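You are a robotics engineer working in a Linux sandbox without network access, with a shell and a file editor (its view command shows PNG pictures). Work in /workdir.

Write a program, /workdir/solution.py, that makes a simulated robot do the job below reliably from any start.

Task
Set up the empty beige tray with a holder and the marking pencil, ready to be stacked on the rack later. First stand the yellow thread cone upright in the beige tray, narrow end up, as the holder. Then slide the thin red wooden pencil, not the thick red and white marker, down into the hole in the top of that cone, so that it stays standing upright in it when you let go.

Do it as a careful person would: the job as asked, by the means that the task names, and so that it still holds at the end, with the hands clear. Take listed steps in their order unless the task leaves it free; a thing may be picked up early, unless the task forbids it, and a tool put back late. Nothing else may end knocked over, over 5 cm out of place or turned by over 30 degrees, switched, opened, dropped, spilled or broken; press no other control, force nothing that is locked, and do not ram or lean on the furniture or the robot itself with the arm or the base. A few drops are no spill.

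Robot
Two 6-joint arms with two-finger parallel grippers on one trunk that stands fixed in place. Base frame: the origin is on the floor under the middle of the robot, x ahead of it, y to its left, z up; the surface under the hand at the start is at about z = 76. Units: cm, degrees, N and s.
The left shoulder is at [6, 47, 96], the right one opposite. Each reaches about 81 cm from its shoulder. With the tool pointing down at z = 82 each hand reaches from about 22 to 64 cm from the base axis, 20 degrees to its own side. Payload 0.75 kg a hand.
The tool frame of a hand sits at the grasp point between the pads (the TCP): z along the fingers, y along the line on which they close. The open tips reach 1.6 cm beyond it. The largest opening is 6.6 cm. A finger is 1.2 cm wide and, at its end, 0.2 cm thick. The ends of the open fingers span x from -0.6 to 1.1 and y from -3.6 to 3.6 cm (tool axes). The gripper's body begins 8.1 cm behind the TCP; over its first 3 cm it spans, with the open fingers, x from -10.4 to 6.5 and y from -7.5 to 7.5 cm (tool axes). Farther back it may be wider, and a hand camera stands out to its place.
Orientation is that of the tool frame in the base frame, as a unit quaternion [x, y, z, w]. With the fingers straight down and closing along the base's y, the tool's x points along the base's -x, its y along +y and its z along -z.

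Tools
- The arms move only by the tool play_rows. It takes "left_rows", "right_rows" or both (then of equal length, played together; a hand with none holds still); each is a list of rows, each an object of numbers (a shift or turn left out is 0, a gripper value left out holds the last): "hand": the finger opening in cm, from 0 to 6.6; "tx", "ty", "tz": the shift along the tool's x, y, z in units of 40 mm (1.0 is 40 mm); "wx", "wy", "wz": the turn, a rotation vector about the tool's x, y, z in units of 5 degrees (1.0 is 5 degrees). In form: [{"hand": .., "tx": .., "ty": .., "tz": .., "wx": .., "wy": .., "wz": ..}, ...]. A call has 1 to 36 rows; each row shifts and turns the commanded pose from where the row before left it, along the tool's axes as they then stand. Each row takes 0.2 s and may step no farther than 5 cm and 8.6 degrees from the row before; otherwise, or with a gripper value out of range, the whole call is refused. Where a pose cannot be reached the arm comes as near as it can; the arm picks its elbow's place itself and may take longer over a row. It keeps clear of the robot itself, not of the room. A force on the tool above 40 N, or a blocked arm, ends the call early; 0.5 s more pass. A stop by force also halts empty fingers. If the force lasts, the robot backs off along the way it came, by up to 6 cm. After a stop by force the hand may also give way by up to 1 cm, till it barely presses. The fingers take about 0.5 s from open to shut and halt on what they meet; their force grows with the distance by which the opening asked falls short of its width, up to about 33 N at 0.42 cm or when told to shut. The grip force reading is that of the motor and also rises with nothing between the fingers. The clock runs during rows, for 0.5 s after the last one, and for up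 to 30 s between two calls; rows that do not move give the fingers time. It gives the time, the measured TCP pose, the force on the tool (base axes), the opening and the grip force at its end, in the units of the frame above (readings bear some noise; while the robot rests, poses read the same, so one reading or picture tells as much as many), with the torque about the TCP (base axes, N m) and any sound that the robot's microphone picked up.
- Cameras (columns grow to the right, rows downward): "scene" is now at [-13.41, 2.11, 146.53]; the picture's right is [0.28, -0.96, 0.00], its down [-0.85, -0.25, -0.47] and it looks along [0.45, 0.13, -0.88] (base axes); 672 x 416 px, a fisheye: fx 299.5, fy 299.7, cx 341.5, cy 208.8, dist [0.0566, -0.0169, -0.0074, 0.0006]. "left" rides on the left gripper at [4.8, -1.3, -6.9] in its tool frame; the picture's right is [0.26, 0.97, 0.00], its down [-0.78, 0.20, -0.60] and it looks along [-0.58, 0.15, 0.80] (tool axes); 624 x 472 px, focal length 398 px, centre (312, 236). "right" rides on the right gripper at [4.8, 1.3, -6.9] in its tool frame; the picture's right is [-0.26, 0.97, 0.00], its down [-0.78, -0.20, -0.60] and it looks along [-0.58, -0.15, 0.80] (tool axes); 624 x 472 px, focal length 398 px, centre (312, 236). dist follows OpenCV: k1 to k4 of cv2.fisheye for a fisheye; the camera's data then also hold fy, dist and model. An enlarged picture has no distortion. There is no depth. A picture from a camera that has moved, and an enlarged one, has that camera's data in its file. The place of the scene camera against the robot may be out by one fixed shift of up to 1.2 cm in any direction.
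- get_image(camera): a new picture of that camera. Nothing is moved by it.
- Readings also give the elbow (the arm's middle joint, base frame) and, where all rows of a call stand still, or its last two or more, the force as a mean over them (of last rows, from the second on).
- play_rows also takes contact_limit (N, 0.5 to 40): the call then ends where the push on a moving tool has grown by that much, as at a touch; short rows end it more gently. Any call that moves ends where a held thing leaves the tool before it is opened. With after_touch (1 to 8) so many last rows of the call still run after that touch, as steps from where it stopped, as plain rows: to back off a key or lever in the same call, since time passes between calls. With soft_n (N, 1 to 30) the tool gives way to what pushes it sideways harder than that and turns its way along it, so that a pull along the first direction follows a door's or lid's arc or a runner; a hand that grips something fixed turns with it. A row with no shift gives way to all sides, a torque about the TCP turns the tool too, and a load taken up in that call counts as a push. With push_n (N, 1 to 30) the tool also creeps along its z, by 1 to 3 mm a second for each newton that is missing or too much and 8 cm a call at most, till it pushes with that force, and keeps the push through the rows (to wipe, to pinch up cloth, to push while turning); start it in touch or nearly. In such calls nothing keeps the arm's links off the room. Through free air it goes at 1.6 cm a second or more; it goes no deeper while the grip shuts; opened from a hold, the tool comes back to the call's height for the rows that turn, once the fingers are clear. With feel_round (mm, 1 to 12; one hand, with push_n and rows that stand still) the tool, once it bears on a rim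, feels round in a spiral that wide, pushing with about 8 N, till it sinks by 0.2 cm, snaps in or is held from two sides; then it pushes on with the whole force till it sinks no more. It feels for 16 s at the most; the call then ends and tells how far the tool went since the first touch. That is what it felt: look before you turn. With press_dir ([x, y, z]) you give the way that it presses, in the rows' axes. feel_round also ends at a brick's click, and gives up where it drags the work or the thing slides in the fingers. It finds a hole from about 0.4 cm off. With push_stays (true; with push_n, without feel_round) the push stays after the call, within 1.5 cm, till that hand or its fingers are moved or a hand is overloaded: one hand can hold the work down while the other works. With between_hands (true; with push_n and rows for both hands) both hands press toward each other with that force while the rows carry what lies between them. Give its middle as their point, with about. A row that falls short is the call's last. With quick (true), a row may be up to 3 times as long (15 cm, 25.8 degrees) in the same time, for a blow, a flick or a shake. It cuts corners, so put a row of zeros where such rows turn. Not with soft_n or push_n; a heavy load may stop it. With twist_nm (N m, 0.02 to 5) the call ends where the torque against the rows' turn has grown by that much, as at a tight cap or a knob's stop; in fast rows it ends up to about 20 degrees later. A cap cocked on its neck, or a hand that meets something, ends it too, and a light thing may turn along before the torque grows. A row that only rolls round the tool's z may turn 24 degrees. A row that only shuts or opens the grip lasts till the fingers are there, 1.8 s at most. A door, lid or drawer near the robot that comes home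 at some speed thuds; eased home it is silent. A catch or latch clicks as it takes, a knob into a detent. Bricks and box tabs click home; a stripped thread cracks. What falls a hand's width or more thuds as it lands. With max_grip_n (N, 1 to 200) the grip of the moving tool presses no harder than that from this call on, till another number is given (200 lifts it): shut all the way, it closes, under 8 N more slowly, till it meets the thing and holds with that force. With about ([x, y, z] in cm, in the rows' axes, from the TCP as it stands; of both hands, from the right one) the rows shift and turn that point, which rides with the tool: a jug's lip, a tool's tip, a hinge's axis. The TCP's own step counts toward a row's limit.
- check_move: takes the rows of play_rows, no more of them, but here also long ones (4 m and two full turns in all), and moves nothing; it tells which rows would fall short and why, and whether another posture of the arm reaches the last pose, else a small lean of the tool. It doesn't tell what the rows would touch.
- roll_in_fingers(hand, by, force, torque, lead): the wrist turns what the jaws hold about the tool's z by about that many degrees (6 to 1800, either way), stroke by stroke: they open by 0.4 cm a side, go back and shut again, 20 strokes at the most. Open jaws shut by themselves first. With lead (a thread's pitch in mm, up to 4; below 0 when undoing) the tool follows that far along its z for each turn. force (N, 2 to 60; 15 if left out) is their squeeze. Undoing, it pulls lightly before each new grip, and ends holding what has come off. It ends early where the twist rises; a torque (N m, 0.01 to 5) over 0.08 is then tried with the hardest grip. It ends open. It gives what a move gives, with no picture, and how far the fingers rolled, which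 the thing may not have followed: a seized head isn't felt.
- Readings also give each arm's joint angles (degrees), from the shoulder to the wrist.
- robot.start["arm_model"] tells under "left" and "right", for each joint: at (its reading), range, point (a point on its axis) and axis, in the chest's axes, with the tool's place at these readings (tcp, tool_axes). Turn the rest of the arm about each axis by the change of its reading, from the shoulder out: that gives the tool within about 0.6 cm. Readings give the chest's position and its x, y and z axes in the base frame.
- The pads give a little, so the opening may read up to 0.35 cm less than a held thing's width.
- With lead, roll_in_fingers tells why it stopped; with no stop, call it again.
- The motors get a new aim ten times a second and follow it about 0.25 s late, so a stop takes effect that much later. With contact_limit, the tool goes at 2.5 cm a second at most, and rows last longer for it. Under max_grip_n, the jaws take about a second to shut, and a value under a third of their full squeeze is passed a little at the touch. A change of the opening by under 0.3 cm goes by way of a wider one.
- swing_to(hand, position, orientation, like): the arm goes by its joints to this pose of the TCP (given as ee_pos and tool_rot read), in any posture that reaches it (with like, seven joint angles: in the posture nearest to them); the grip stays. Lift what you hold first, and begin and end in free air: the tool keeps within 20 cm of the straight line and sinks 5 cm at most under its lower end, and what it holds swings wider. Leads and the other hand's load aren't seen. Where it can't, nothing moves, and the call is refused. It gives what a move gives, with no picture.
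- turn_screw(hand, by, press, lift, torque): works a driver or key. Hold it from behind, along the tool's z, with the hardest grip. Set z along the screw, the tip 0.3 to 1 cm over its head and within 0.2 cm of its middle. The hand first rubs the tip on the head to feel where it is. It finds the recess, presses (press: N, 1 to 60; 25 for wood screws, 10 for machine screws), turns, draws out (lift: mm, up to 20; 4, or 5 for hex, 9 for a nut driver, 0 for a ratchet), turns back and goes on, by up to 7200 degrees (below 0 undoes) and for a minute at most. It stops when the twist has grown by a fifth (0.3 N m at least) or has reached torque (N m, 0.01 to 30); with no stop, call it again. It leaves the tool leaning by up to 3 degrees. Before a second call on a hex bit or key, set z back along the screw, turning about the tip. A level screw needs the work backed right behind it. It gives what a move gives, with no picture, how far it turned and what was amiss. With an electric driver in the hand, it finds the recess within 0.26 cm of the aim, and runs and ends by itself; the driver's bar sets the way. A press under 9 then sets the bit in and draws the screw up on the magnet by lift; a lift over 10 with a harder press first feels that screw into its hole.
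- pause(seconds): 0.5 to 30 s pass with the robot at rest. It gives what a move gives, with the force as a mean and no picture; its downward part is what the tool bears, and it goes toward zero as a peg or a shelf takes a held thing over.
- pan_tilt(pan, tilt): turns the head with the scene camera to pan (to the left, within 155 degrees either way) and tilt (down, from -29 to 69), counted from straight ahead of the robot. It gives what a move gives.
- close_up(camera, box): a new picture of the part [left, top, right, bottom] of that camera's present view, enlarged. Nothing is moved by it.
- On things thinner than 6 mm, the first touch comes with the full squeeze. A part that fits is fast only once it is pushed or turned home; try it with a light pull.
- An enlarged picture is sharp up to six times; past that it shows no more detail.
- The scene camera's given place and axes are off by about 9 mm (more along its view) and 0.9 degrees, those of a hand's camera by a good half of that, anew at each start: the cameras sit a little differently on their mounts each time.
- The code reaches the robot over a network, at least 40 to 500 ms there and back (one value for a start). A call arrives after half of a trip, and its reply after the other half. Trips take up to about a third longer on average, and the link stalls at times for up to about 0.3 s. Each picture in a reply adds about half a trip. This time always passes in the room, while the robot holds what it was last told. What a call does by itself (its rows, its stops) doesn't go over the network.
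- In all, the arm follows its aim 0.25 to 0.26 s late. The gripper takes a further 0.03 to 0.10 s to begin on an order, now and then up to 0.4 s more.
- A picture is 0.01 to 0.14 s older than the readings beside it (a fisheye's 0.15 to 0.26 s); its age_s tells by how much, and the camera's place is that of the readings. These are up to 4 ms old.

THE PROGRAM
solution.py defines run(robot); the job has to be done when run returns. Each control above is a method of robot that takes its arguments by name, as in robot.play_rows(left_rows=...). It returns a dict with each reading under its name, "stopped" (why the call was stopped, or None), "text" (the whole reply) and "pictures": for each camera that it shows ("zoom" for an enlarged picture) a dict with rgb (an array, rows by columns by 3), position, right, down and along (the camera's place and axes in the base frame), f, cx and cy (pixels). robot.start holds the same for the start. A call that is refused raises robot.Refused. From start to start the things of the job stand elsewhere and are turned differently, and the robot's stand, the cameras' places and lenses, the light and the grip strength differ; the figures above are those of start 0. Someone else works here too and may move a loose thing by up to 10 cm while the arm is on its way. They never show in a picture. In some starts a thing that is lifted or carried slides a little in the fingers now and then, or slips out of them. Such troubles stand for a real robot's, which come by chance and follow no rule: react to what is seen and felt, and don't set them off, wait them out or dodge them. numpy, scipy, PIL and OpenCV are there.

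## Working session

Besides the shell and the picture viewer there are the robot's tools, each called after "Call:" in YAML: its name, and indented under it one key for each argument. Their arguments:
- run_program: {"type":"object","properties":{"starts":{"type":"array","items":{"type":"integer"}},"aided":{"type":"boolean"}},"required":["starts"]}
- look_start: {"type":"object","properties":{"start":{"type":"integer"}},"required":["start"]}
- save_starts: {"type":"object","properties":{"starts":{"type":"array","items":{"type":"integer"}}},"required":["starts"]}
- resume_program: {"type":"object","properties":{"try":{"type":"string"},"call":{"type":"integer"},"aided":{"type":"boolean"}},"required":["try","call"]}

Start 0 reads:
time_s: 0.0
left_ee_pos: [28.06, 7.64, 106.19]
left_tool_rot: [0.0, 1.0, 0.005, -0.003]
left_force: [-1.0, 0.4, 0.2]
left_ft_torque: [0.0, -0.01, -0.01]
left_grip_width: 6.58
left_grasp_force: 0.1
left_joint angles: [60.8, 19.5, 0.0, 63.2, 0.0, 98.1, 60.7]
left_elbow: [13.6, 33.74, 122.29]
right_ee_pos: [31.99, -15.24, 106.21]
right_tool_rot: [0.0, 1.0, -0.004, -0.004]
right_force: [0.1, 0.3, -0.1]
right_ft_torque: [-0.05, -0.01, 0.0]
right_grip_width: 6.59
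right_grasp_force: 0.1
right_joint angles: [50.7, 10.5, 0.0, 76.1, 0.0, 94.0, 50.6]
right_elbow: [13.13, -38.11, 124.31]
chest position: [-0.02, -0.01, 96.0]
chest axes: [[1.0, 0.0, 0.0], [0.0, 1.0, 0.0], [0.0, 0.0, 1.0]]
head pan, tilt: [16.2, 62.1]
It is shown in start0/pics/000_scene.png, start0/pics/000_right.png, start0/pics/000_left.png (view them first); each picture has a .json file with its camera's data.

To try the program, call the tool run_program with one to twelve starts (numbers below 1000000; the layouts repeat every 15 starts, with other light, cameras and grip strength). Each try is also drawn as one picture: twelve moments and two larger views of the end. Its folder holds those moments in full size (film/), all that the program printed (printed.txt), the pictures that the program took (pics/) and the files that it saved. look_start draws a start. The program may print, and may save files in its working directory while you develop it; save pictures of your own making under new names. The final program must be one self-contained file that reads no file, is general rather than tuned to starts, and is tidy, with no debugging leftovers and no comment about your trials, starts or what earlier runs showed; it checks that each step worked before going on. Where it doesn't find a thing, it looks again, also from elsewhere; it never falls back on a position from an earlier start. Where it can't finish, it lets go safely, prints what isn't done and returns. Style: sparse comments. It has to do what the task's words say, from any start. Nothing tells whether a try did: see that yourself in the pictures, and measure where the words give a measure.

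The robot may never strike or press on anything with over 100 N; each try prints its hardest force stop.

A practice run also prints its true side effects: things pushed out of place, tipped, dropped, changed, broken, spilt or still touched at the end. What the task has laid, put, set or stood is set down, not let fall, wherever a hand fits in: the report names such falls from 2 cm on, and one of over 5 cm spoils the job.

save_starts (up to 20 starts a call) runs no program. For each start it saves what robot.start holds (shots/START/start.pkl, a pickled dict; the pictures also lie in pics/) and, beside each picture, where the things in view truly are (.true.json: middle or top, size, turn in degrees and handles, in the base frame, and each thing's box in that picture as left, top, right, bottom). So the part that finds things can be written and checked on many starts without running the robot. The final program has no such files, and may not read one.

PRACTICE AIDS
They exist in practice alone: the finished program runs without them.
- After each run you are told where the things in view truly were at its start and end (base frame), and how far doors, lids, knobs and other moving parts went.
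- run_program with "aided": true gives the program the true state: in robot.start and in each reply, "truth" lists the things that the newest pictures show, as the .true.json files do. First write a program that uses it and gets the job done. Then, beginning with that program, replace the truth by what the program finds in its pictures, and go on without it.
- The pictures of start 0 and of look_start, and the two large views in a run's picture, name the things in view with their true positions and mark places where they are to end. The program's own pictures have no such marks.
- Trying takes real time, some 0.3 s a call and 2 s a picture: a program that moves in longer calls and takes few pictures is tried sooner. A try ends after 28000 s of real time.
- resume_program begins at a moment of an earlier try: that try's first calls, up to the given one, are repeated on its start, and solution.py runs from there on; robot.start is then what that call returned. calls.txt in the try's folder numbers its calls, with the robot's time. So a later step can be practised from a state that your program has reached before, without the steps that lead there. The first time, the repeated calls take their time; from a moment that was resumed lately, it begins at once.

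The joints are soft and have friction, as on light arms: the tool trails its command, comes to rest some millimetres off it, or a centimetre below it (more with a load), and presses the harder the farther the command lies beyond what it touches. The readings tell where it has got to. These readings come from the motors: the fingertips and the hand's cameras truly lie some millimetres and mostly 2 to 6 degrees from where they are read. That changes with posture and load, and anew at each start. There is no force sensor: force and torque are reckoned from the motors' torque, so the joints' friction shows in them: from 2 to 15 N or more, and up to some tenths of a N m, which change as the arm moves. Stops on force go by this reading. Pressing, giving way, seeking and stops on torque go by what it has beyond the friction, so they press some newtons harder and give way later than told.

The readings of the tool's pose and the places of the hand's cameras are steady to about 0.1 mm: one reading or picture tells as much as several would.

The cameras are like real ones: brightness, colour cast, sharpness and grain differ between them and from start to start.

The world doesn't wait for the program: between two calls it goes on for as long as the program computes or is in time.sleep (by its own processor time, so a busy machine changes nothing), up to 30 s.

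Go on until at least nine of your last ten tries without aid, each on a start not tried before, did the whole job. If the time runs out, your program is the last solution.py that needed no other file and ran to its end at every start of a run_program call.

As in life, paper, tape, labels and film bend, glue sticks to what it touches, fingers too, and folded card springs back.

```bash
cd /workdir; ls -laR . | head -50; cat start0/pics/*.json; nproc; free -g; python3 -c "import cv2, numpy, scipy, PIL; print(cv2.__version__, numpy.__version__, scipy.__version__, PIL.__version__)"; python3 --version
```

```text
.:
total 16
drwxr-xr-x  4 agent agent 4096 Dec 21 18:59 .
drwxr-xr-x 22 root  root  4096 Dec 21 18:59 ..
drwxr-xr-x  2 agent agent 4096 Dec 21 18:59 pics
drwxr-xr-x  3 agent agent 4096 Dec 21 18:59 start0

./pics:
total 8
drwxr-xr-x 2 agent agent 4096 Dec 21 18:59 .
drwxr-xr-x 4 agent agent 4096 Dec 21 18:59 ..

./start0:
total 12
drwxr-xr-x 3 agent agent 4096 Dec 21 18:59 .
drwxr-xr-x 4 agent agent 4096 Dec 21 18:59 ..
drwxr-xr-x 2 agent agent 4096 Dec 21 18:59 pics

./start0/pics:
total 1048
drwxr-xr-x 2 agent agent   4096 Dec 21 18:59 .
drwxr-xr-x 3 agent agent   4096 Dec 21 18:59 ..
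-rw-r--r-- 1 agent agent    195 Jan  1  1970 000_left.json
-rw-r--r-- 1 agent agent 345117 Jan  1  1970 000_left.png
-rw-r--r-- 1 agent agent    199 Jan  1  1970 000_right.json
-rw-r--r-- 1 agent agent 332848 Jan  1  1970 000_right.png
-rw-r--r-- 1 agent agent    273 Jan  1  1970 000_scene.json
-rw-r--r-- 1 agent agent 364864 Jan  1  1970 000_scene.png
{"position": [23.34, 6.26, 113.18], "right": [-0.2534, 0.9673, 0.0105], "down": [0.7782, 0.1974, 0.5961], "along": [0.5746, 0.1593, -0.8028], "f": 398.0, "cx": 312.0, "cy": 236.0, "age_s": 0.044}{"position": [27.23, -13.95, 113.18], "right": [0.2573, 0.9663, -0.0106], "down": [0.7785, -0.2008, 0.5947], "along": [0.5725, -0.1612, -0.8038], "f": 398.0, "cx": 312.0, "cy": 236.0, "age_s": 0.035}{"position": [-13.41, 2.11, 146.53], "right": [0.2791, -0.9603, 0.0], "down": [-0.8485, -0.2466, -0.4682], "along": [0.4496, 0.1306, -0.8836], "f": 299.5, "cx": 341.5, "cy": 208.8, "fy": 299.7, "dist": [0.0566, -0.0169, -0.0074, 0.0006], "model": "fisheye", "age_s": 0.233}2
               total        used        free      shared  buff/cache   available
Mem:               3           0           3           0           0           3
Swap:              0           0           0
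4.12.0 2.3.5 1.16.1 12.3.0
Python 3.13.15
```

View /workdir/start0/pics/000_scene.png

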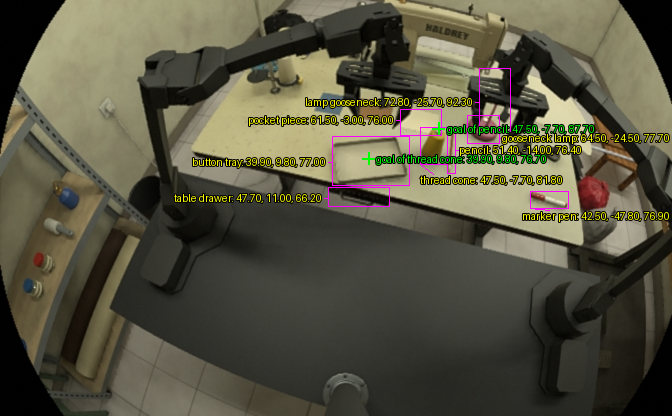

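View /workdir/start0/pics/000_right.png

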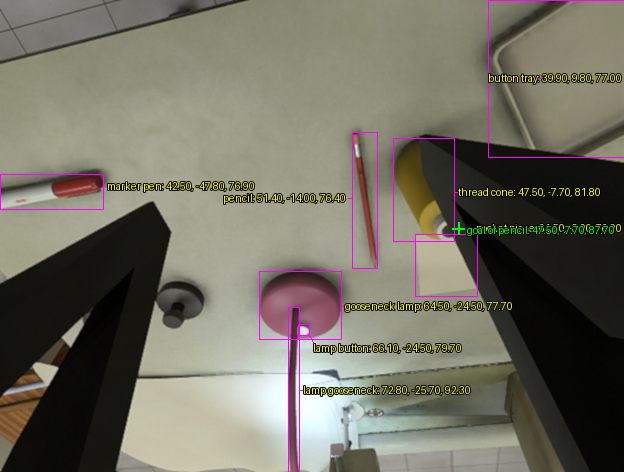

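View /workdir/start0/pics/000_left.png

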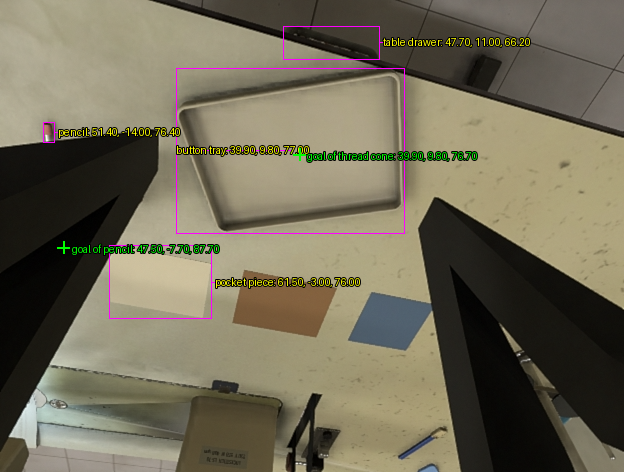

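Call:
save_starts:
  starts: [0,1,2,3,4,5,6,7,8,9,10,11,12,13,14,15,16,17,18,19]

```text
shots/0: start.pkl, pics/000_scene.true.json, pics/000_right.true.json, pics/000_left.true.json
shots/1: start.pkl, pics/000_scene.true.json, pics/000_right.true.json, pics/000_left.true.json
shots/2: start.pkl, pics/000_scene.true.json, pics/000_right.true.json, pics/000_left.true.json
shots/3: start.pkl, pics/000_scene.true.json, pics/000_right.true.json, pics/000_left.true.json
shots/4: start.pkl, pics/000_scene.true.json, pics/000_right.true.json, pics/000_left.true.json
shots/5: start.pkl, pics/000_scene.true.json, pics/000_right.true.json, pics/000_left.true.json
shots/6: start.pkl, pics/000_scene.true.json, pics/000_right.true.json, pics/000_left.true.json
shots/7: start.pkl, pics/000_scene.true.json, pics/000_right.true.json, pics/000_left.true.json
shots/8: start.pkl, pics/000_scene.true.json, pics/000_right.true.json, pics/000_left.true.json
shots/9: start.pkl, pics/000_scene.true.json, pics/000_right.true.json, pics/000_left.true.json
shots/10: start.pkl, pics/000_scene.true.json, pics/000_right.true.json, pics/000_left.true.json
shots/11: start.pkl, pics/000_scene.true.json, pics/000_right.true.json, pics/000_left.true.json
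shots/12: start.pkl, pics/000_scene.true.json, pics/000_right.true.json, pics/000_left.true.json
shots/13: start.pkl, pics/000_scene.true.json, pics/000_right.true.json, pics/000_left.true.json
shots/14: start.pkl, pics/000_scene.true.json, pics/000_right.true.json, pics/000_left.true.json
shots/15: start.pkl, pics/000_scene.true.json, pics/000_right.true.json, pics/000_left.true.json
shots/16: start.pkl, pics/000_scene.true.json, pics/000_right.true.json, pics/000_left.true.json
shots/17: start.pkl, pics/000_scene.true.json, pics/000_right.true.json, pics/000_left.true.json
shots/18: start.pkl, pics/000_scene.true.json, pics/000_right.true.json, pics/000_left.true.json
shots/19: start.pkl, pics/000_scene.true.json, pics/000_right.true.json, pics/000_left.true.json
```

```bash
cd /workdir; ls shots/0 shots/0/pics; cat shots/0/pics/000_scene.true.json; echo; python3 -c "
import pickle,pprint
d=pickle.load(open('shots/0/start.pkl','rb'))
for k,v in d.items():
    if k=='pictures':
        for c,p in v.items(): print(c,{a:(b if a!='rgb' else b.shape) for a,b in p.items()})
    else: print(k,':',pprint.pformat(v,width=200))
"
```

```text
shots/0:
pics
start.pkl

shots/0/pics:
000_left.json
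000_left.png
000_left.true.json
000_right.json
000_right.png
000_right.true.json
000_scene.json
000_scene.png
000_scene.true.json
{"time_s": 0.0, "things": [{"name": "thread cone", "centre": [47.5, -7.7, 81.8], "size": [6.2, 6.2, 11.6], "yaw": -63.0, "tilt": 0, "foot_top_z": [76.0, 87.6], "box": [420, 127, 447, 164]}, {"name": "button tray", "centre": [39.9, 9.8, 77.0], "size": [20.0, 14.0, 2.0], "yaw": 114.0, "tilt": 0, "foot_top_z": [76.0, 78.0], "box": [332, 136, 409, 185]}, {"name": "pencil", "centre": [51.4, -14.0, 76.4], "size": [17.2, 0.8, 0.8], "yaw": -1.0, "tilt": 0, "foot_top_z": [76.0, 76.8], "box": [447, 130, 455, 173]}, {"name": "pocket piece", "centre": [61.5, -3.0, 76.0], "corners": [[56.5, 3.0, 76.0], [56.5, -9.0, 76.0], [66.5, -9.0, 76.0], [66.5, 3.0, 76.0]], "top_z": 76.0, "box": [400, 109, 441, 135]}, {"name": "lamp button", "centre": [66.1, -24.5, 79.7], "moves": "slides", "axis": [0.0, 0.0, -1.0], "now": -0.0, "shut_open": [0.0, 0.2]}, {"name": "lamp gooseneck", "centre": [72.8, -25.7, 92.3], "moves": "turns", "axis": [0.0, 1.0, 0.0], "pivot": [62.5, -24.5, 79.4], "now": 0.2, "shut_open": [0.0, -30.0], "box": [479, 68, 510, 131]}, {"name": "gooseneck lamp", "centre": [64.5, -24.5, 77.7], "size": [10.8, 10.8, 3.4], "yaw": 90.0, "tilt": 0, "foot_top_z": [76.0, 79.4], "box": [467, 115, 499, 143]}, {"name": "marker pen", "centre": [42.5, -47.8, 76.9], "size": [13.5, 2.0, 1.8], "yaw": 90.0, "tilt": 0, "foot_top_z": [76.0, 77.8], "box": [530, 191, 568, 208]}, {"name": "table drawer", "centre": [47.7, 11.0, 66.2], "handles": [[30.4, 11.0, 67.5]], "moves": "slides", "axis": [-1.0, 0.0, 0.0], "now": 0.0, "shut_open": [0.0, 22.0], "box": [328, 187, 389, 206]}]}
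stopped : None
text : ('time_s: 0.0\n'
 'left_ee_pos: [28.06, 7.64, 106.19]\n'
 'left_tool_rot: [0.0, 1.0, 0.005, -0.003]\n'
 'left_force: [-1.0, 0.4, 0.2]\n'
 'left_ft_torque: [0.0, -0.01, -0.01]\n'
 'left_grip_width: 6.58\n'
 'left_grasp_force: 0.1\n'
 'left_joint angles: [60.8, 19.5, 0.0, 63.2, 0.0, 98.1, 60.7]\n'
 'left_elbow: [13.6, 33.74, 122.29]\n'
 'right_ee_pos: [31.99, -15.24, 106.21]\n'
 'right_tool_rot: [0.0, 1.0, -0.004, -0.004]\n'
 'right_force: [0.1, 0.3, -0.1]\n'
 'right_ft_torque: [-0.05, -0.01, 0.0]\n'
 'right_grip_width: 6.59\n'
 'right_grasp_force: 0.1\n'
 'right_joint angles: [50.7, 10.5, 0.0, 76.1, 0.0, 94.0, 50.6]\n'
 'right_elbow: [13.13, -38.11, 124.31]\n'
 'chest position: [-0.02, -0.01, 96.0]\n'
 'chest axes: [[1.0, 0.0, 0.0], [0.0, 1.0, 0.0], [0.0, 0.0, 1.0]]\n'
 'head pan, tilt: [16.2, 62.1]')
time_s : 0.0
left_ee_pos : [28.06, 7.64, 106.19]
left_tool_rot : [0.0, 1.0, 0.005, -0.003]
left_force : [-1.0, 0.4, 0.2]
left_ft_torque : [0.0, -0.01, -0.01]
left_grip_width : 6.58
left_grasp_force : 0.1
left_joint angles : [60.8, 19.5, 0.0, 63.2, 0.0, 98.1, 60.7]
left_elbow : [13.6, 33.74, 122.29]
right_ee_pos : [31.99, -15.24, 106.21]
right_tool_rot : [0.0, 1.0, -0.004, -0.004]
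right_force : [0.1, 0.3, -0.1]
right_ft_torque : [-0.05, -0.01, 0.0]
right_grip_width : 6.59
right_grasp_force : 0.1
right_joint angles : [50.7, 10.5, 0.0, 76.1, 0.0, 94.0, 50.6]
right_elbow : [13.13, -38.11, 124.31]
chest position : [-0.02, -0.01, 96.0]
chest axes : [[1.0, 0.0, 0.0], [0.0, 1.0, 0.0], [0.0, 0.0, 1.0]]
head pan, tilt : [16.2, 62.1]
scene {'position': array([-13.41,   2.11, 146.53]), 'right': array([ 0.2791, -0.9603,  0.    ]), 'down': array([-0.8485, -0.2466, -0.4682]), 'along': array([ 0.4496,  0.1306, -0.8836]), 'f': 299.5, 'cx': 341.5, 'cy': 208.8, 'fy': 299.7, 'dist': array([ 0.0566, -0.0169, -0.0074,  0.0006]), 'model': 'fisheye', 'age_s': 0.233, 'rgb': (416, 672, 3)}
right {'position': array([ 27.23, -13.95, 113.18]), 'right': array([ 0.2573,  0.9663, -0.0106]), 'down': array([ 0.7785, -0.2008,  0.5947]), 'along': array([ 0.5725, -0.1612, -0.8038]), 'f': 398.0, 'cx': 312.0, 'cy': 236.0, 'age_s': 0.035, 'rgb': (472, 624, 3)}
left {'position': array([ 23.34,   6.26, 113.18]), 'right': array([-0.2534,  0.9673,  0.0105]), 'down': array([0.7782, 0.1974, 0.5961]), 'along': array([ 0.5746,  0.1593, -0.8028]), 'f': 398.0, 'cx': 312.0, 'cy': 236.0, 'age_s': 0.044, 'rgb': (472, 624, 3)}
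arm_model : {'left': {'at': [60.77, 19.45, 0.0, 63.16, -0.01, 98.07, 60.68],
          'axis': [[0.0, 0.0, -1.0], [0.8726, 0.4884, 0.0], [0.0, 0.0, 0.0], [0.8726, 0.4884, 0.0], [-0.4843, 0.8654, -0.1286], [0.8726, 0.4884, 0.0002], [0.0056, -0.0104, 0.9999]],
          'point': [[6.0, 47.0, -4.8], [6.0, 47.0, 0.0], [6.0, 47.0, 0.0], [13.62, 33.38, 26.3], [23.31, 16.07, 28.88], [28.15, 7.42, 30.16], [28.09, 7.53, 19.69]],
          'range': [[-175.0, 175.0], [-104.0, 70.0], [0.0, 0.0], [2.0, 178.0], [-175.0, 175.0], [-105.0, 126.0], [-175.0, 175.0]],
          'slides': [False, False, False, False, False, False, False],
          'tcp': [28.05, 7.63, 10.19],
          'tool_axes': [[-1.0, 0.0006, 0.0049], [0.0007, 0.9999, 0.0104], [-0.0048, 0.0104, -0.9999]]},
 'right': {'at': [50.72, 10.47, 0.0, 76.15, 0.01, 94.05, 50.64],
           'axis': [[0.0, 0.0, 1.0], [-0.7741, 0.633, 0.0], [0.0, 0.0, 0.0], [-0.7741, 0.633, 0.0], [0.6319, 0.7728, 0.0589], [-0.7741, 0.633, 0.0001], [-0.0075, -0.009, -0.9999]],
           'point': [[6.0, -47.0, -4.81], [6.0, -47.0, 0.0], [6.0, -47.0, 0.0], [13.16, -38.25, 28.42], [25.8, -22.79, 29.6], [32.12, -15.06, 30.19], [32.04, -15.16, 19.71]],
           'range': [[-175.0, 175.0], [-104.0, 70.0], [0.0, 0.0], [2.0, 178.0], [-175.0, 175.0], [-105.0, 126.0], [-175.0, 175.0]],
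           'slides': [False, False, False, False, False, False, False],
           'tcp': [31.98, -15.24, 10.21],
           'tool_axes': [[-1.0, -0.0007, 0.0067], [-0.0007, 1.0, -0.009], [-0.0067, -0.009, -0.9999]]}}
```

```bash
cd /workdir; python3 -c "
import json,pickle,glob
for s in range(20):
    th={}
    for c in ['scene','left','right']:
        for t in json.load(open(f'shots/{s}/pics/000_{c}.true.json'))['things']: th[t['name']]=t
    d=pickle.load(open(f'shots/{s}/start.pkl','rb'))
    print('---',s,d['left_ee_pos'],d['right_ee_pos'],d['head pan, tilt'],d['chest position'])
    for n,t in th.items():
        if 'size' in t: print('   ',n,t['centre'],t['size'],t['yaw'],t['tilt'])
    print('    others',[n for n,t in th.items() if 'size' not in t])
"
python3 -c "
from PIL import Image
for k in range(0,4):
    im=Image.new('RGB',(672*2,416*3))
    for i in range(6):
        s=k*6+i
        if s<20: im.paste(Image.open(f'/workdir/shots/{s}/pics/000_scene.png'),((i%2)*672,(i//2)*416))
    im.save(f'/tmp/m{k}.png')
"
```

```text
--- 0 [28.06, 7.64, 106.19] [31.99, -15.24, 106.21] [16.2, 62.1] [-0.02, -0.01, 96.0]
    thread cone [47.5, -7.7, 81.8] [6.2, 6.2, 11.6] -63.0 0
    button tray [39.9, 9.8, 77.0] [20.0, 14.0, 2.0] 114.0 0
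    pencil [51.4, -14.0, 76.4] [17.2, 0.8, 0.8] -1.0 0
    gooseneck lamp [64.5, -24.5, 77.7] [10.8, 10.8, 3.4] 90.0 0
    marker pen [42.5, -47.8, 76.9] [13.5, 2.0, 1.8] 90.0 0
    others ['pocket piece', 'lamp button', 'lamp gooseneck', 'table drawer']
--- 1 [39.65, 47.09, 109.17] [39.89, -38.76, 109.59] [-5.9, 49.0] [0.0, 0.01, 95.99]
    thread cone [53.0, 29.0, 88.2] [6.2, 6.2, 11.6] 90.0 0
    button tray [30.2, 4.0, 77.0] [20.0, 14.0, 2.0] 7.0 0
    pencil [33.5, -24.2, 76.4] [17.2, 0.8, 0.8] -167.0 0
    marker pen [32.5, -48.8, 76.9] [13.5, 2.0, 1.8] 90.0 0
    gooseneck lamp [54.5, -39.5, 77.7] [10.8, 10.8, 3.4] 90.0 0
    pattern weight [51.0, -55.0, 78.2] [6.2, 6.2, 4.4] 90.0 0
    flat screwdriver [58.8, 35.0, 77.2] [17.1, 2.7, 2.5] 92.0 0
    full bobbin [65.3, 45.0, 76.8] [2.1, 2.1, 0.9] 90.0 0
    empty bobbin [68.7, 48.2, 76.8] [2.1, 2.1, 0.9] 90.0 0
    bobbin tray [67.0, 45.0, 76.8] [11.0, 8.0, 1.6] 94.0 0
    others ['lamp gooseneck', 'lamp button', 'pocket piece', 'presser foot lifter']
--- 2 [28.32, 6.24, 106.07] [31.39, -16.39, 106.23] [-29.3, 68.8] [-0.01, -0.0, 95.99]
    thread cone [58.0, 29.0, 88.2] [6.2, 6.2, 11.6] 90.0 0
    button tray [40.2, 10.8, 77.0] [20.0, 14.0, 2.0] -177.0 0
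    pencil [33.2, -23.3, 76.4] [17.2, 0.8, 0.8] -121.0 0
    marker pen [37.5, -45.7, 76.9] [13.5, 2.0, 1.8] 90.0 0
    others ['pocket piece', 'test swatch', 'pocket facing', 'table drawer']
--- 3 [27.36, 9.77, 106.14] [27.03, -10.52, 109.57] [-7.9, 30.9] [-0.0, 0.01, 96.01]
    thread cone [42.1, -3.7, 81.8] [6.2, 6.2, 11.6] 64.0 0
    button tray [46.4, 15.5, 77.0] [20.0, 14.0, 2.0] -141.0 0
    pencil [52.0, -20.4, 76.4] [17.2, 0.8, 0.8] -155.0 0
    others []
--- 4 [39.69, 47.05, 113.23] [36.87, -36.38, 113.72] [-42.1, 51.5] [-0.0, -0.01, 96.0]
    thread cone [58.0, 24.0, 88.2] [6.2, 6.2, 11.6] 90.0 0
    button tray [34.3, -2.8, 77.0] [20.0, 14.0, 2.0] 140.0 0
    pencil [43.2, -33.6, 76.4] [17.2, 0.8, 0.8] 151.0 0
    gooseneck lamp [59.5, -44.5, 77.7] [10.8, 10.8, 3.4] 90.0 0
    marker pen [37.5, -61.3, 76.9] [13.5, 2.0, 1.8] 90.0 0
    others ['lamp gooseneck', 'lamp button', 'pocket piece']
--- 5 [39.58, 46.99, 103.69] [26.86, -32.05, 118.52] [13.9, 54.8] [-0.0, 0.02, 96.0]
    thread cone [53.0, 24.0, 88.2] [6.2, 6.2, 11.6] 90.0 0
    button tray [31.1, 4.0, 77.0] [20.0, 14.0, 2.0] 76.0 0
    pencil [23.0, -33.9, 76.4] [17.2, 0.8, 0.8] 82.0 0
    full bobbin [68.7, 36.8, 76.8] [2.1, 2.1, 0.9] 90.0 0
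    empty bobbin [68.7, 43.2, 76.8] [2.1, 2.1, 0.9] 90.0 0
    bobbin tray [67.0, 40.0, 76.8] [11.0, 8.0, 1.6] 94.0 0
    others []
--- 6 [29.06, 0.02, 106.02] [30.31, -28.87, 111.54] [-38.4, 60.5] [-0.01, -0.0, 95.99]
    thread cone [53.0, 24.0, 88.2] [6.2, 6.2, 11.6] 90.0 0
    button tray [33.3, 9.7, 77.0] [20.0, 14.0, 2.0] 37.0 0
    pencil [36.3, -40.6, 76.4] [17.2, 0.8, 0.8] 171.0 0
    marker pen [32.5, -52.7, 76.9] [13.5, 2.0, 1.8] 90.0 0
    gooseneck lamp [54.5, -44.5, 77.7] [10.8, 10.8, 3.4] 90.0 0
    others ['pocket facing', 'test swatch', 'lamp gooseneck', 'pocket piece', 'lamp button']
--- 7 [28.13, 7.16, 106.1] [28.96, -20.37, 111.47] [17.3, 60.8] [0.01, 0.01, 95.99]
    thread cone [63.0, 24.0, 88.2] [6.2, 6.2, 11.6] 90.0 0
    button tray [41.9, 14.3, 77.0] [20.0, 14.0, 2.0] 88.0 0
    pencil [50.1, -31.8, 76.4] [17.2, 0.8, 0.8] 178.0 0
    others ['test swatch']
--- 8 [29.03, 0.67, 106.02] [29.2, -29.97, 115.98] [-29.6, 68.8] [0.01, -0.02, 95.98]
    thread cone [33.1, -17.1, 81.8] [6.2, 6.2, 11.6] 158.0 0
    button tray [33.7, 7.1, 77.0] [20.0, 14.0, 2.0] 83.0 0
    pencil [39.7, -36.6, 76.4] [17.2, 0.8, 0.8] -27.0 0
    marker pen [32.5, -51.1, 76.9] [13.5, 2.0, 1.8] 90.0 0
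    others ['pocket facing', 'pocket piece', 'test swatch', 'lamp gooseneck']
--- 9 [28.77, 3.85, 106.03] [29.17, -20.13, 112.85] [2.8, 36.0] [0.0, 0.02, 96.0]
    thread cone [58.0, 29.0, 88.2] [6.2, 6.2, 11.6] 90.0 0
    button tray [37.8, 11.0, 77.0] [20.0, 14.0, 2.0] -83.0 0
    pencil [46.7, -34.1, 76.4] [17.2, 0.8, 0.8] 69.0 0
    others ['pocket facing', 'test swatch', 'table drawer']
--- 10 [39.57, 47.03, 103.62] [36.13, -40.83, 114.63] [10.2, 50.9] [-0.02, 0.0, 96.01]
    thread cone [58.0, 29.0, 88.2] [6.2, 6.2, 11.6] 90.0 0
    button tray [38.5, -4.2, 77.0] [20.0, 14.0, 2.0] -27.0 0
    pencil [39.5, -41.9, 76.4] [17.2, 0.8, 0.8] 38.0 0
    full bobbin [73.7, 41.8, 76.8] [2.1, 2.1, 0.9] 90.0 0
    empty bobbin [73.7, 48.2, 76.8] [2.1, 2.1, 0.9] 90.0 0
    bobbin tray [72.0, 45.0, 76.8] [11.0, 8.0, 1.6] 94.0 0
    gooseneck lamp [59.5, -39.5, 77.7] [10.8, 10.8, 3.4] 90.0 0
    pattern weight [56.0, -55.0, 78.2] [6.2, 6.2, 4.4] 90.0 0
    others ['lamp gooseneck', 'lamp button']
--- 11 [28.78, 3.94, 106.13] [31.0, -28.14, 117.45] [2.9, 52.2] [-0.01, -0.01, 96.0]
    thread cone [58.0, 29.0, 88.2] [6.2, 6.2, 11.6] 90.0 0
    button tray [34.4, 6.8, 77.0] [20.0, 14.0, 2.0] -177.0 0
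    pencil [32.9, -34.3, 76.4] [17.2, 0.8, 0.8] -167.0 0
    others ['pocket facing', 'test swatch', 'table drawer']
--- 12 [39.65, 47.05, 108.5] [33.37, -47.83, 109.02] [-46.6, 45.7] [-0.01, 0.0, 95.99]
    thread cone [58.0, 29.0, 88.2] [6.2, 6.2, 11.6] 90.0 0
    button tray [34.3, -7.7, 77.0] [20.0, 14.0, 2.0] 160.0 0
    pencil [33.1, -33.6, 76.4] [17.2, 0.8, 0.8] -63.0 0
    marker pen [37.5, -65.1, 76.9] [13.5, 2.0, 1.8] 90.0 0
    pattern weight [58.0, -67.0, 78.2] [6.2, 6.2, 4.4] 90.0 0
    gooseneck lamp [59.5, -39.5, 77.7] [10.8, 10.8, 3.4] 90.0 0
    flat screwdriver [63.8, 35.0, 77.2] [17.1, 2.7, 2.5] 92.0 0
    full bobbin [70.3, 45.0, 76.8] [2.1, 2.1, 0.9] 90.0 0
    empty bobbin [70.3, 41.8, 76.8] [2.1, 2.1, 0.9] 90.0 0
    others ['lamp gooseneck', 'lamp button']
--- 13 [39.64, 47.05, 110.56] [36.13, -47.32, 110.98] [-27.9, 63.1] [0.01, -0.01, 96.01]
    thread cone [58.0, 29.0, 88.2] [6.2, 6.2, 11.6] 90.0 0
    button tray [38.8, -0.8, 77.0] [20.0, 14.0, 2.0] -2.0 0
    pencil [39.6, -43.5, 76.4] [17.2, 0.8, 0.8] 93.0 0
    pattern weight [58.0, -67.0, 78.2] [6.2, 6.2, 4.4] 90.0 0
    marker pen [37.5, -69.2, 76.9] [13.5, 2.0, 1.8] 90.0 0
    gooseneck lamp [59.5, -39.5, 77.7] [10.8, 10.8, 3.4] 90.0 0
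    flat screwdriver [63.8, 35.0, 77.2] [17.1, 2.7, 2.5] 92.0 0
    others ['lamp gooseneck', 'lamp button']
--- 14 [28.45, 5.71, 106.11] [31.8, -15.51, 106.21] [19.9, 58.4] [0.01, 0.01, 96.01]
    thread cone [41.7, -8.1, 81.8] [6.2, 6.2, 11.6] -70.0 0
    button tray [36.1, 14.5, 77.0] [20.0, 14.0, 2.0] -168.0 0
    pencil [45.3, -21.1, 76.4] [17.2, 0.8, 0.8] -61.0 0
    gooseneck lamp [59.5, -29.5, 77.7] [10.8, 10.8, 3.4] 90.0 0
    marker pen [37.5, -46.8, 76.9] [13.5, 2.0, 1.8] 90.0 0
    others ['pocket piece', 'lamp gooseneck', 'lamp button', 'pocket facing', 'table drawer', 'test swatch']
--- 15 [28.07, 7.54, 106.2] [31.58, -16.04, 106.28] [-17.2, 38.4] [-0.01, 0.02, 95.99]
    thread cone [47.5, -7.7, 81.8] [6.2, 6.2, 11.6] -63.0 0
    button tray [39.9, 9.8, 77.0] [20.0, 14.0, 2.0] 114.0 0
    pencil [51.4, -14.0, 76.4] [17.2, 0.8, 0.8] -1.0 0
    marker pen [42.5, -47.8, 76.9] [13.5, 2.0, 1.8] 90.0 0
    gooseneck lamp [64.5, -24.5, 77.7] [10.8, 10.8, 3.4] 90.0 0
    others ['lamp button', 'lamp gooseneck', 'pocket piece', 'table drawer']
--- 16 [28.81, 3.47, 106.11] [30.88, -35.82, 114.81] [11.1, 44.2] [-0.0, 0.0, 96.0]
    thread cone [53.0, 29.0, 88.2] [6.2, 6.2, 11.6] 90.0 0
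    button tray [30.2, 4.0, 77.0] [20.0, 14.0, 2.0] 7.0 0
    pencil [33.5, -24.2, 76.4] [17.2, 0.8, 0.8] -167.0 0
    marker pen [32.5, -48.8, 76.9] [13.5, 2.0, 1.8] 90.0 0
    gooseneck lamp [54.5, -39.5, 77.7] [10.8, 10.8, 3.4] 90.0 0
    others ['pocket facing', 'test swatch', 'lamp gooseneck', 'lamp button', 'pocket piece']
--- 17 [27.94, 7.85, 106.09] [31.22, -16.71, 106.27] [4.8, 38.9] [-0.01, -0.0, 96.0]
    thread cone [58.0, 29.0, 88.2] [6.2, 6.2, 11.6] 90.0 0
    button tray [40.2, 10.8, 77.0] [20.0, 14.0, 2.0] -177.0 0
    pencil [33.2, -23.3, 76.4] [17.2, 0.8, 0.8] -121.0 0
    marker pen [37.5, -45.7, 76.9] [13.5, 2.0, 1.8] 90.0 0
    others ['pocket piece', 'test swatch', 'pocket facing', 'table drawer']
--- 18 [27.19, 10.16, 106.2] [31.89, -15.42, 106.26] [-2.4, 53.3] [-0.0, 0.0, 96.01]
    thread cone [42.1, -3.7, 81.8] [6.2, 6.2, 11.6] 64.0 0
    button tray [46.4, 15.5, 77.0] [20.0, 14.0, 2.0] -141.0 0
    pencil [52.0, -20.4, 76.4] [17.2, 0.8, 0.8] -155.0 0
    marker pen [44.5, -42.0, 76.9] [13.5, 2.0, 1.8] 90.0 0
    others []
--- 19 [39.66, 47.06, 108.8] [26.96, -36.89, 109.3] [-35.5, 53.3] [-0.0, -0.02, 96.02]
    thread cone [58.0, 24.0, 88.2] [6.2, 6.2, 11.6] 90.0 0
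    button tray [34.3, -2.8, 77.0] [20.0, 14.0, 2.0] 140.0 0
    pencil [43.2, -33.6, 76.4] [17.2, 0.8, 0.8] 151.0 0
    marker pen [37.5, -61.3, 76.9] [13.5, 2.0, 1.8] 90.0 0
    full bobbin [70.3, 40.0, 76.8] [2.1, 2.1, 0.9] 90.0 0
    others []
```

View /tmp/m0.png

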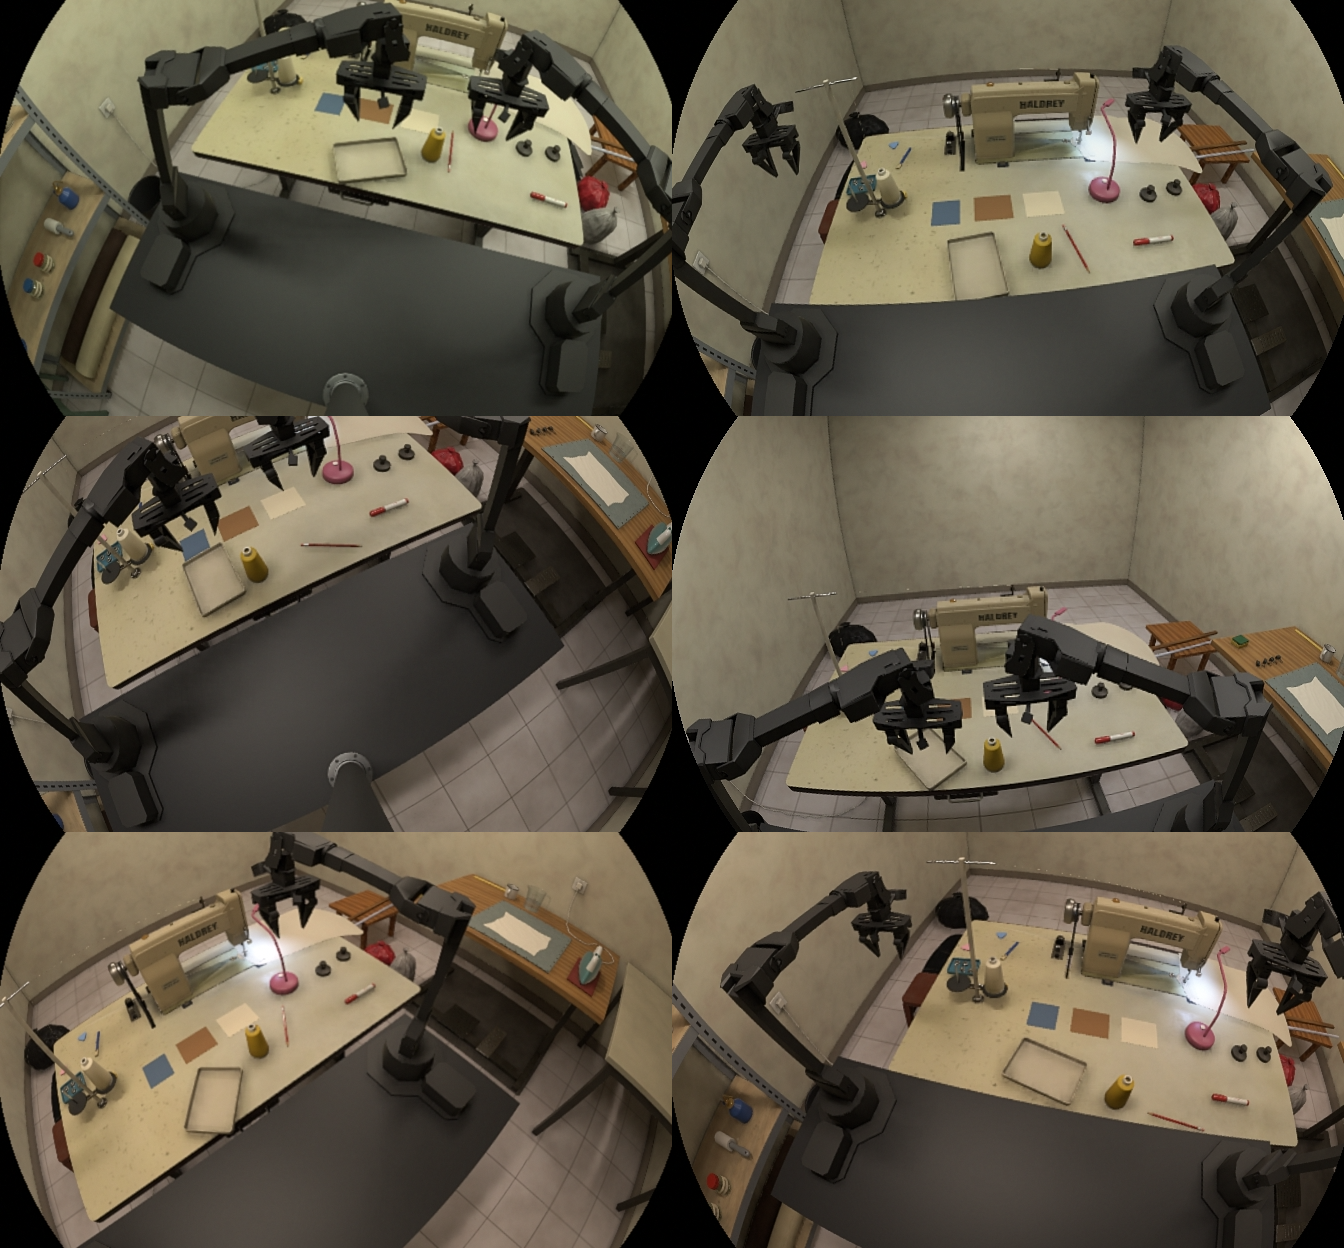

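```bash
cd /workdir; python3 -c "
import json,pickle,glob
for s in range(15):
    th={}
    for c in ['scene','left','right']:
        for t in json.load(open(f'shots/{s}/pics/000_{c}.true.json'))['things']: th[(t['name'],tuple(t['centre']))]=t
    print(s,[ (n[0][:6],t['centre'],t['yaw']) for n,t in th.items() if n[0] in('thread cone','button tray','pencil','gooseneck lamp','marker pen')])
"

```

```text
0 [('thread', [47.5, -7.7, 81.8], -63.0), ('button', [39.9, 9.8, 77.0], 114.0), ('pencil', [51.4, -14.0, 76.4], -1.0), ('goosen', [64.5, -24.5, 77.7], 90.0), ('marker', [42.5, -47.8, 76.9], 90.0)]
1 [('thread', [30.9, -13.5, 81.8], 169.0), ('button', [30.2, 4.0, 77.0], 7.0), ('pencil', [33.5, -24.2, 76.4], -167.0), ('thread', [53.0, 29.0, 88.2], 90.0), ('marker', [32.5, -48.8, 76.9], 90.0), ('goosen', [54.5, -39.5, 77.7], 90.0)]
2 [('thread', [34.8, -1.6, 81.8], 99.0), ('button', [40.2, 10.8, 77.0], -177.0), ('pencil', [33.2, -23.3, 76.4], -121.0), ('marker', [37.5, -45.7, 76.9], 90.0), ('thread', [58.0, 29.0, 88.2], 90.0)]
3 [('thread', [42.1, -3.7, 81.8], 64.0), ('button', [46.4, 15.5, 77.0], -141.0), ('pencil', [52.0, -20.4, 76.4], -155.0)]
4 [('thread', [40.0, -21.8, 81.8], -114.0), ('button', [34.3, -2.8, 77.0], 140.0), ('pencil', [43.2, -33.6, 76.4], 151.0), ('thread', [58.0, 24.0, 88.2], 90.0), ('goosen', [59.5, -44.5, 77.7], 90.0), ('marker', [37.5, -61.3, 76.9], 90.0)]
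5 [('thread', [26.5, -15.8, 81.8], 59.0), ('button', [31.1, 4.0, 77.0], 76.0), ('pencil', [23.0, -33.9, 76.4], 82.0), ('thread', [53.0, 24.0, 88.2], 90.0)]
6 [('thread', [31.7, -12.2, 81.8], 38.0), ('button', [33.3, 9.7, 77.0], 37.0), ('pencil', [36.3, -40.6, 76.4], 171.0), ('thread', [53.0, 24.0, 88.2], 90.0), ('marker', [32.5, -52.7, 76.9], 90.0), ('goosen', [54.5, -44.5, 77.7], 90.0)]
7 [('thread', [40.5, -5.2, 81.8], 18.0), ('button', [41.9, 14.3, 77.0], 88.0), ('pencil', [50.1, -31.8, 76.4], 178.0), ('thread', [63.0, 24.0, 88.2], 90.0)]
8 [('thread', [33.1, -17.1, 81.8], 158.0), ('button', [33.7, 7.1, 77.0], 83.0), ('pencil', [39.7, -36.6, 76.4], -27.0), ('marker', [32.5, -51.1, 76.9], 90.0)]
9 [('thread', [44.3, -9.9, 81.8], -150.0), ('button', [37.8, 11.0, 77.0], -83.0), ('pencil', [46.7, -34.1, 76.4], 69.0), ('thread', [58.0, 29.0, 88.2], 90.0)]
10 [('thread', [48.7, -30.4, 81.8], 105.0), ('button', [38.5, -4.2, 77.0], -27.0), ('pencil', [39.5, -41.9, 76.4], 38.0), ('thread', [58.0, 29.0, 88.2], 90.0), ('goosen', [59.5, -39.5, 77.7], 90.0)]
11 [('thread', [44.0, -9.4, 81.8], 74.0), ('button', [34.4, 6.8, 77.0], -177.0), ('pencil', [32.9, -34.3, 76.4], -167.0), ('thread', [58.0, 29.0, 88.2], 90.0)]
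12 [('thread', [48.2, -38.3, 81.8], -4.0), ('button', [34.3, -7.7, 77.0], 160.0), ('pencil', [33.1, -33.6, 76.4], -63.0), ('thread', [58.0, 29.0, 88.2], 90.0), ('marker', [37.5, -65.1, 76.9], 90.0), ('goosen', [59.5, -39.5, 77.7], 90.0)]
13 [('thread', [34.5, -22.0, 81.8], 33.0), ('button', [38.8, -0.8, 77.0], -2.0), ('pencil', [39.6, -43.5, 76.4], 93.0), ('thread', [58.0, 29.0, 88.2], 90.0), ('marker', [37.5, -69.2, 76.9], 90.0), ('goosen', [59.5, -39.5, 77.7], 90.0)]
14 [('thread', [41.7, -8.1, 81.8], -70.0), ('button', [36.1, 14.5, 77.0], -168.0), ('pencil', [45.3, -21.1, 76.4], -61.0), ('goosen', [59.5, -29.5, 77.7], 90.0), ('marker', [37.5, -46.8, 76.9], 90.0)]
```

View /tmp/m1.png

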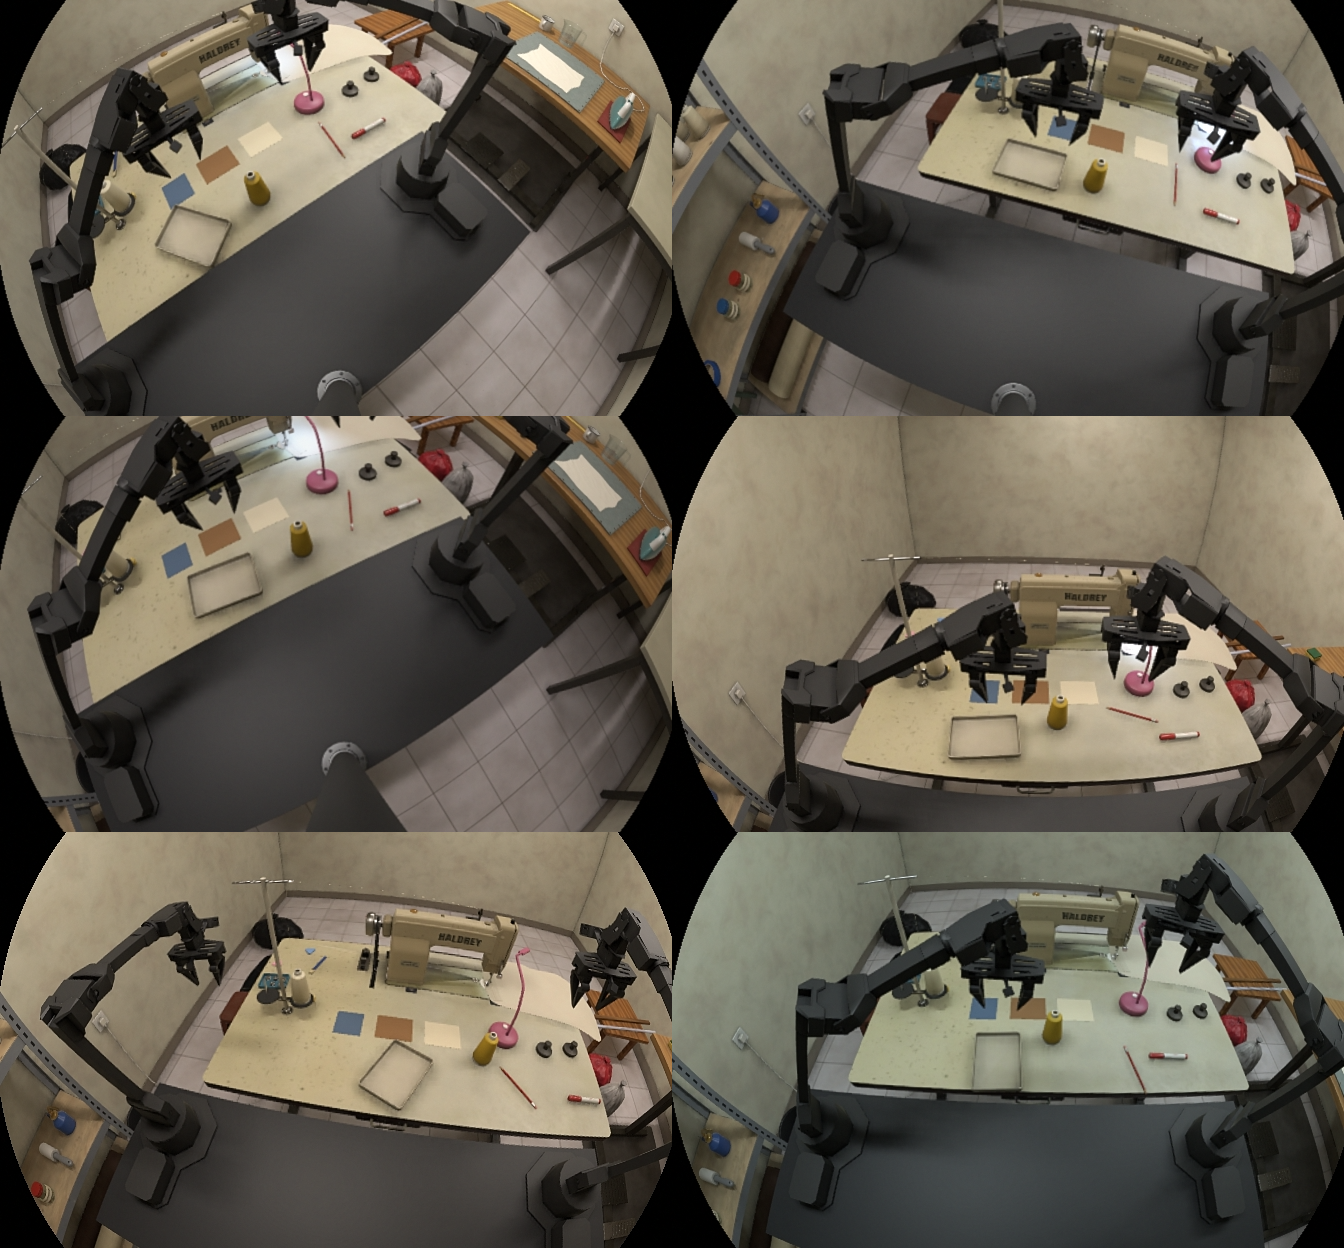

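View /tmp/m2.png

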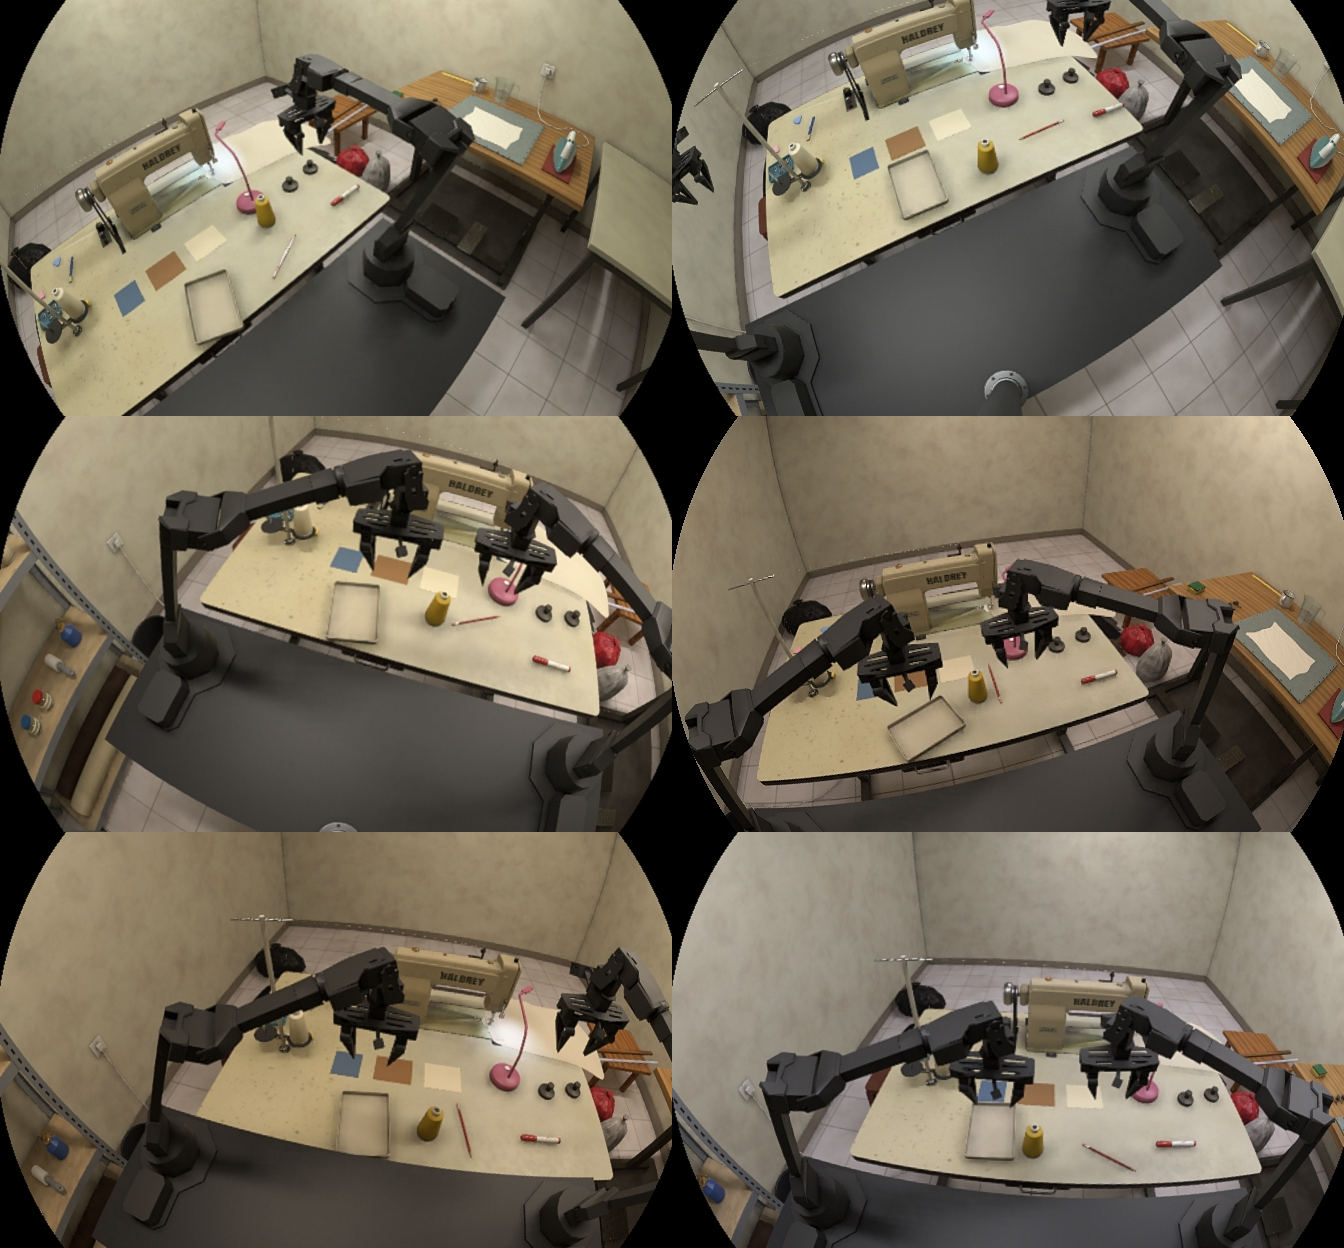

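```bash
mkdir -p /workdir/dev; cd /workdir; cat > solution.py <<'E'
import numpy as np, os
from scipy.spatial.transform import Rotation as Rot
def run(robot):
    print(os.getcwd(), os.listdir('.'), [a for a in dir(robot) if not a.startswith('_')])
    print(robot.start.get('truth'))
    r=robot.close_up(camera='scene',box=[400,110,490,185]); print(r['text']); print(r.keys(), {k:(v if k!='rgb' else v.shape) for k,v in r['pictures']['zoom'].items()})
    r=robot.close_up(camera='scene',box=[320,10,570,160])
    r=robot.close_up(camera='right',box=[330,120,490,280]); print({k:(v if k!='rgb' else v.shape) for k,v in r['pictures']['zoom'].items()})
    r=robot.pan_tilt(pan=-10,tilt=55); print(r['text'], r['pictures'].keys())
    for i in range(3):
        r=robot.play_rows(right_rows=[{'ty':0.5}]+[{}]*2); print(r['text'], r['pictures'].keys())
    for i in range(3):
        r=robot.play_rows(right_rows=[{'ty':0.0}]); print(r['right_ee_pos'],r['right_tool_rot'])
    for i in range(5):
        r=robot.play_rows(right_rows=[{'tx':-0.025}]); print(r['time_s'],r['right_ee_pos'],r['right_tool_rot'])
    for i in range(5):
        r=robot.play_rows(right_rows=[{'tx':0.025}]); print(r['time_s'],r['right_ee_pos'],r['right_tool_rot'])
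    r=robot.check_move(right_rows=[{'tx':-10}]); print(r)
    r=robot.play_rows(right_rows=[{'hand':0.8}]+[{}]*3); print(r['text'])
    r=robot.get_image(camera='right'); print(r['text'],r.keys())
E
```

```text
(no output)
```

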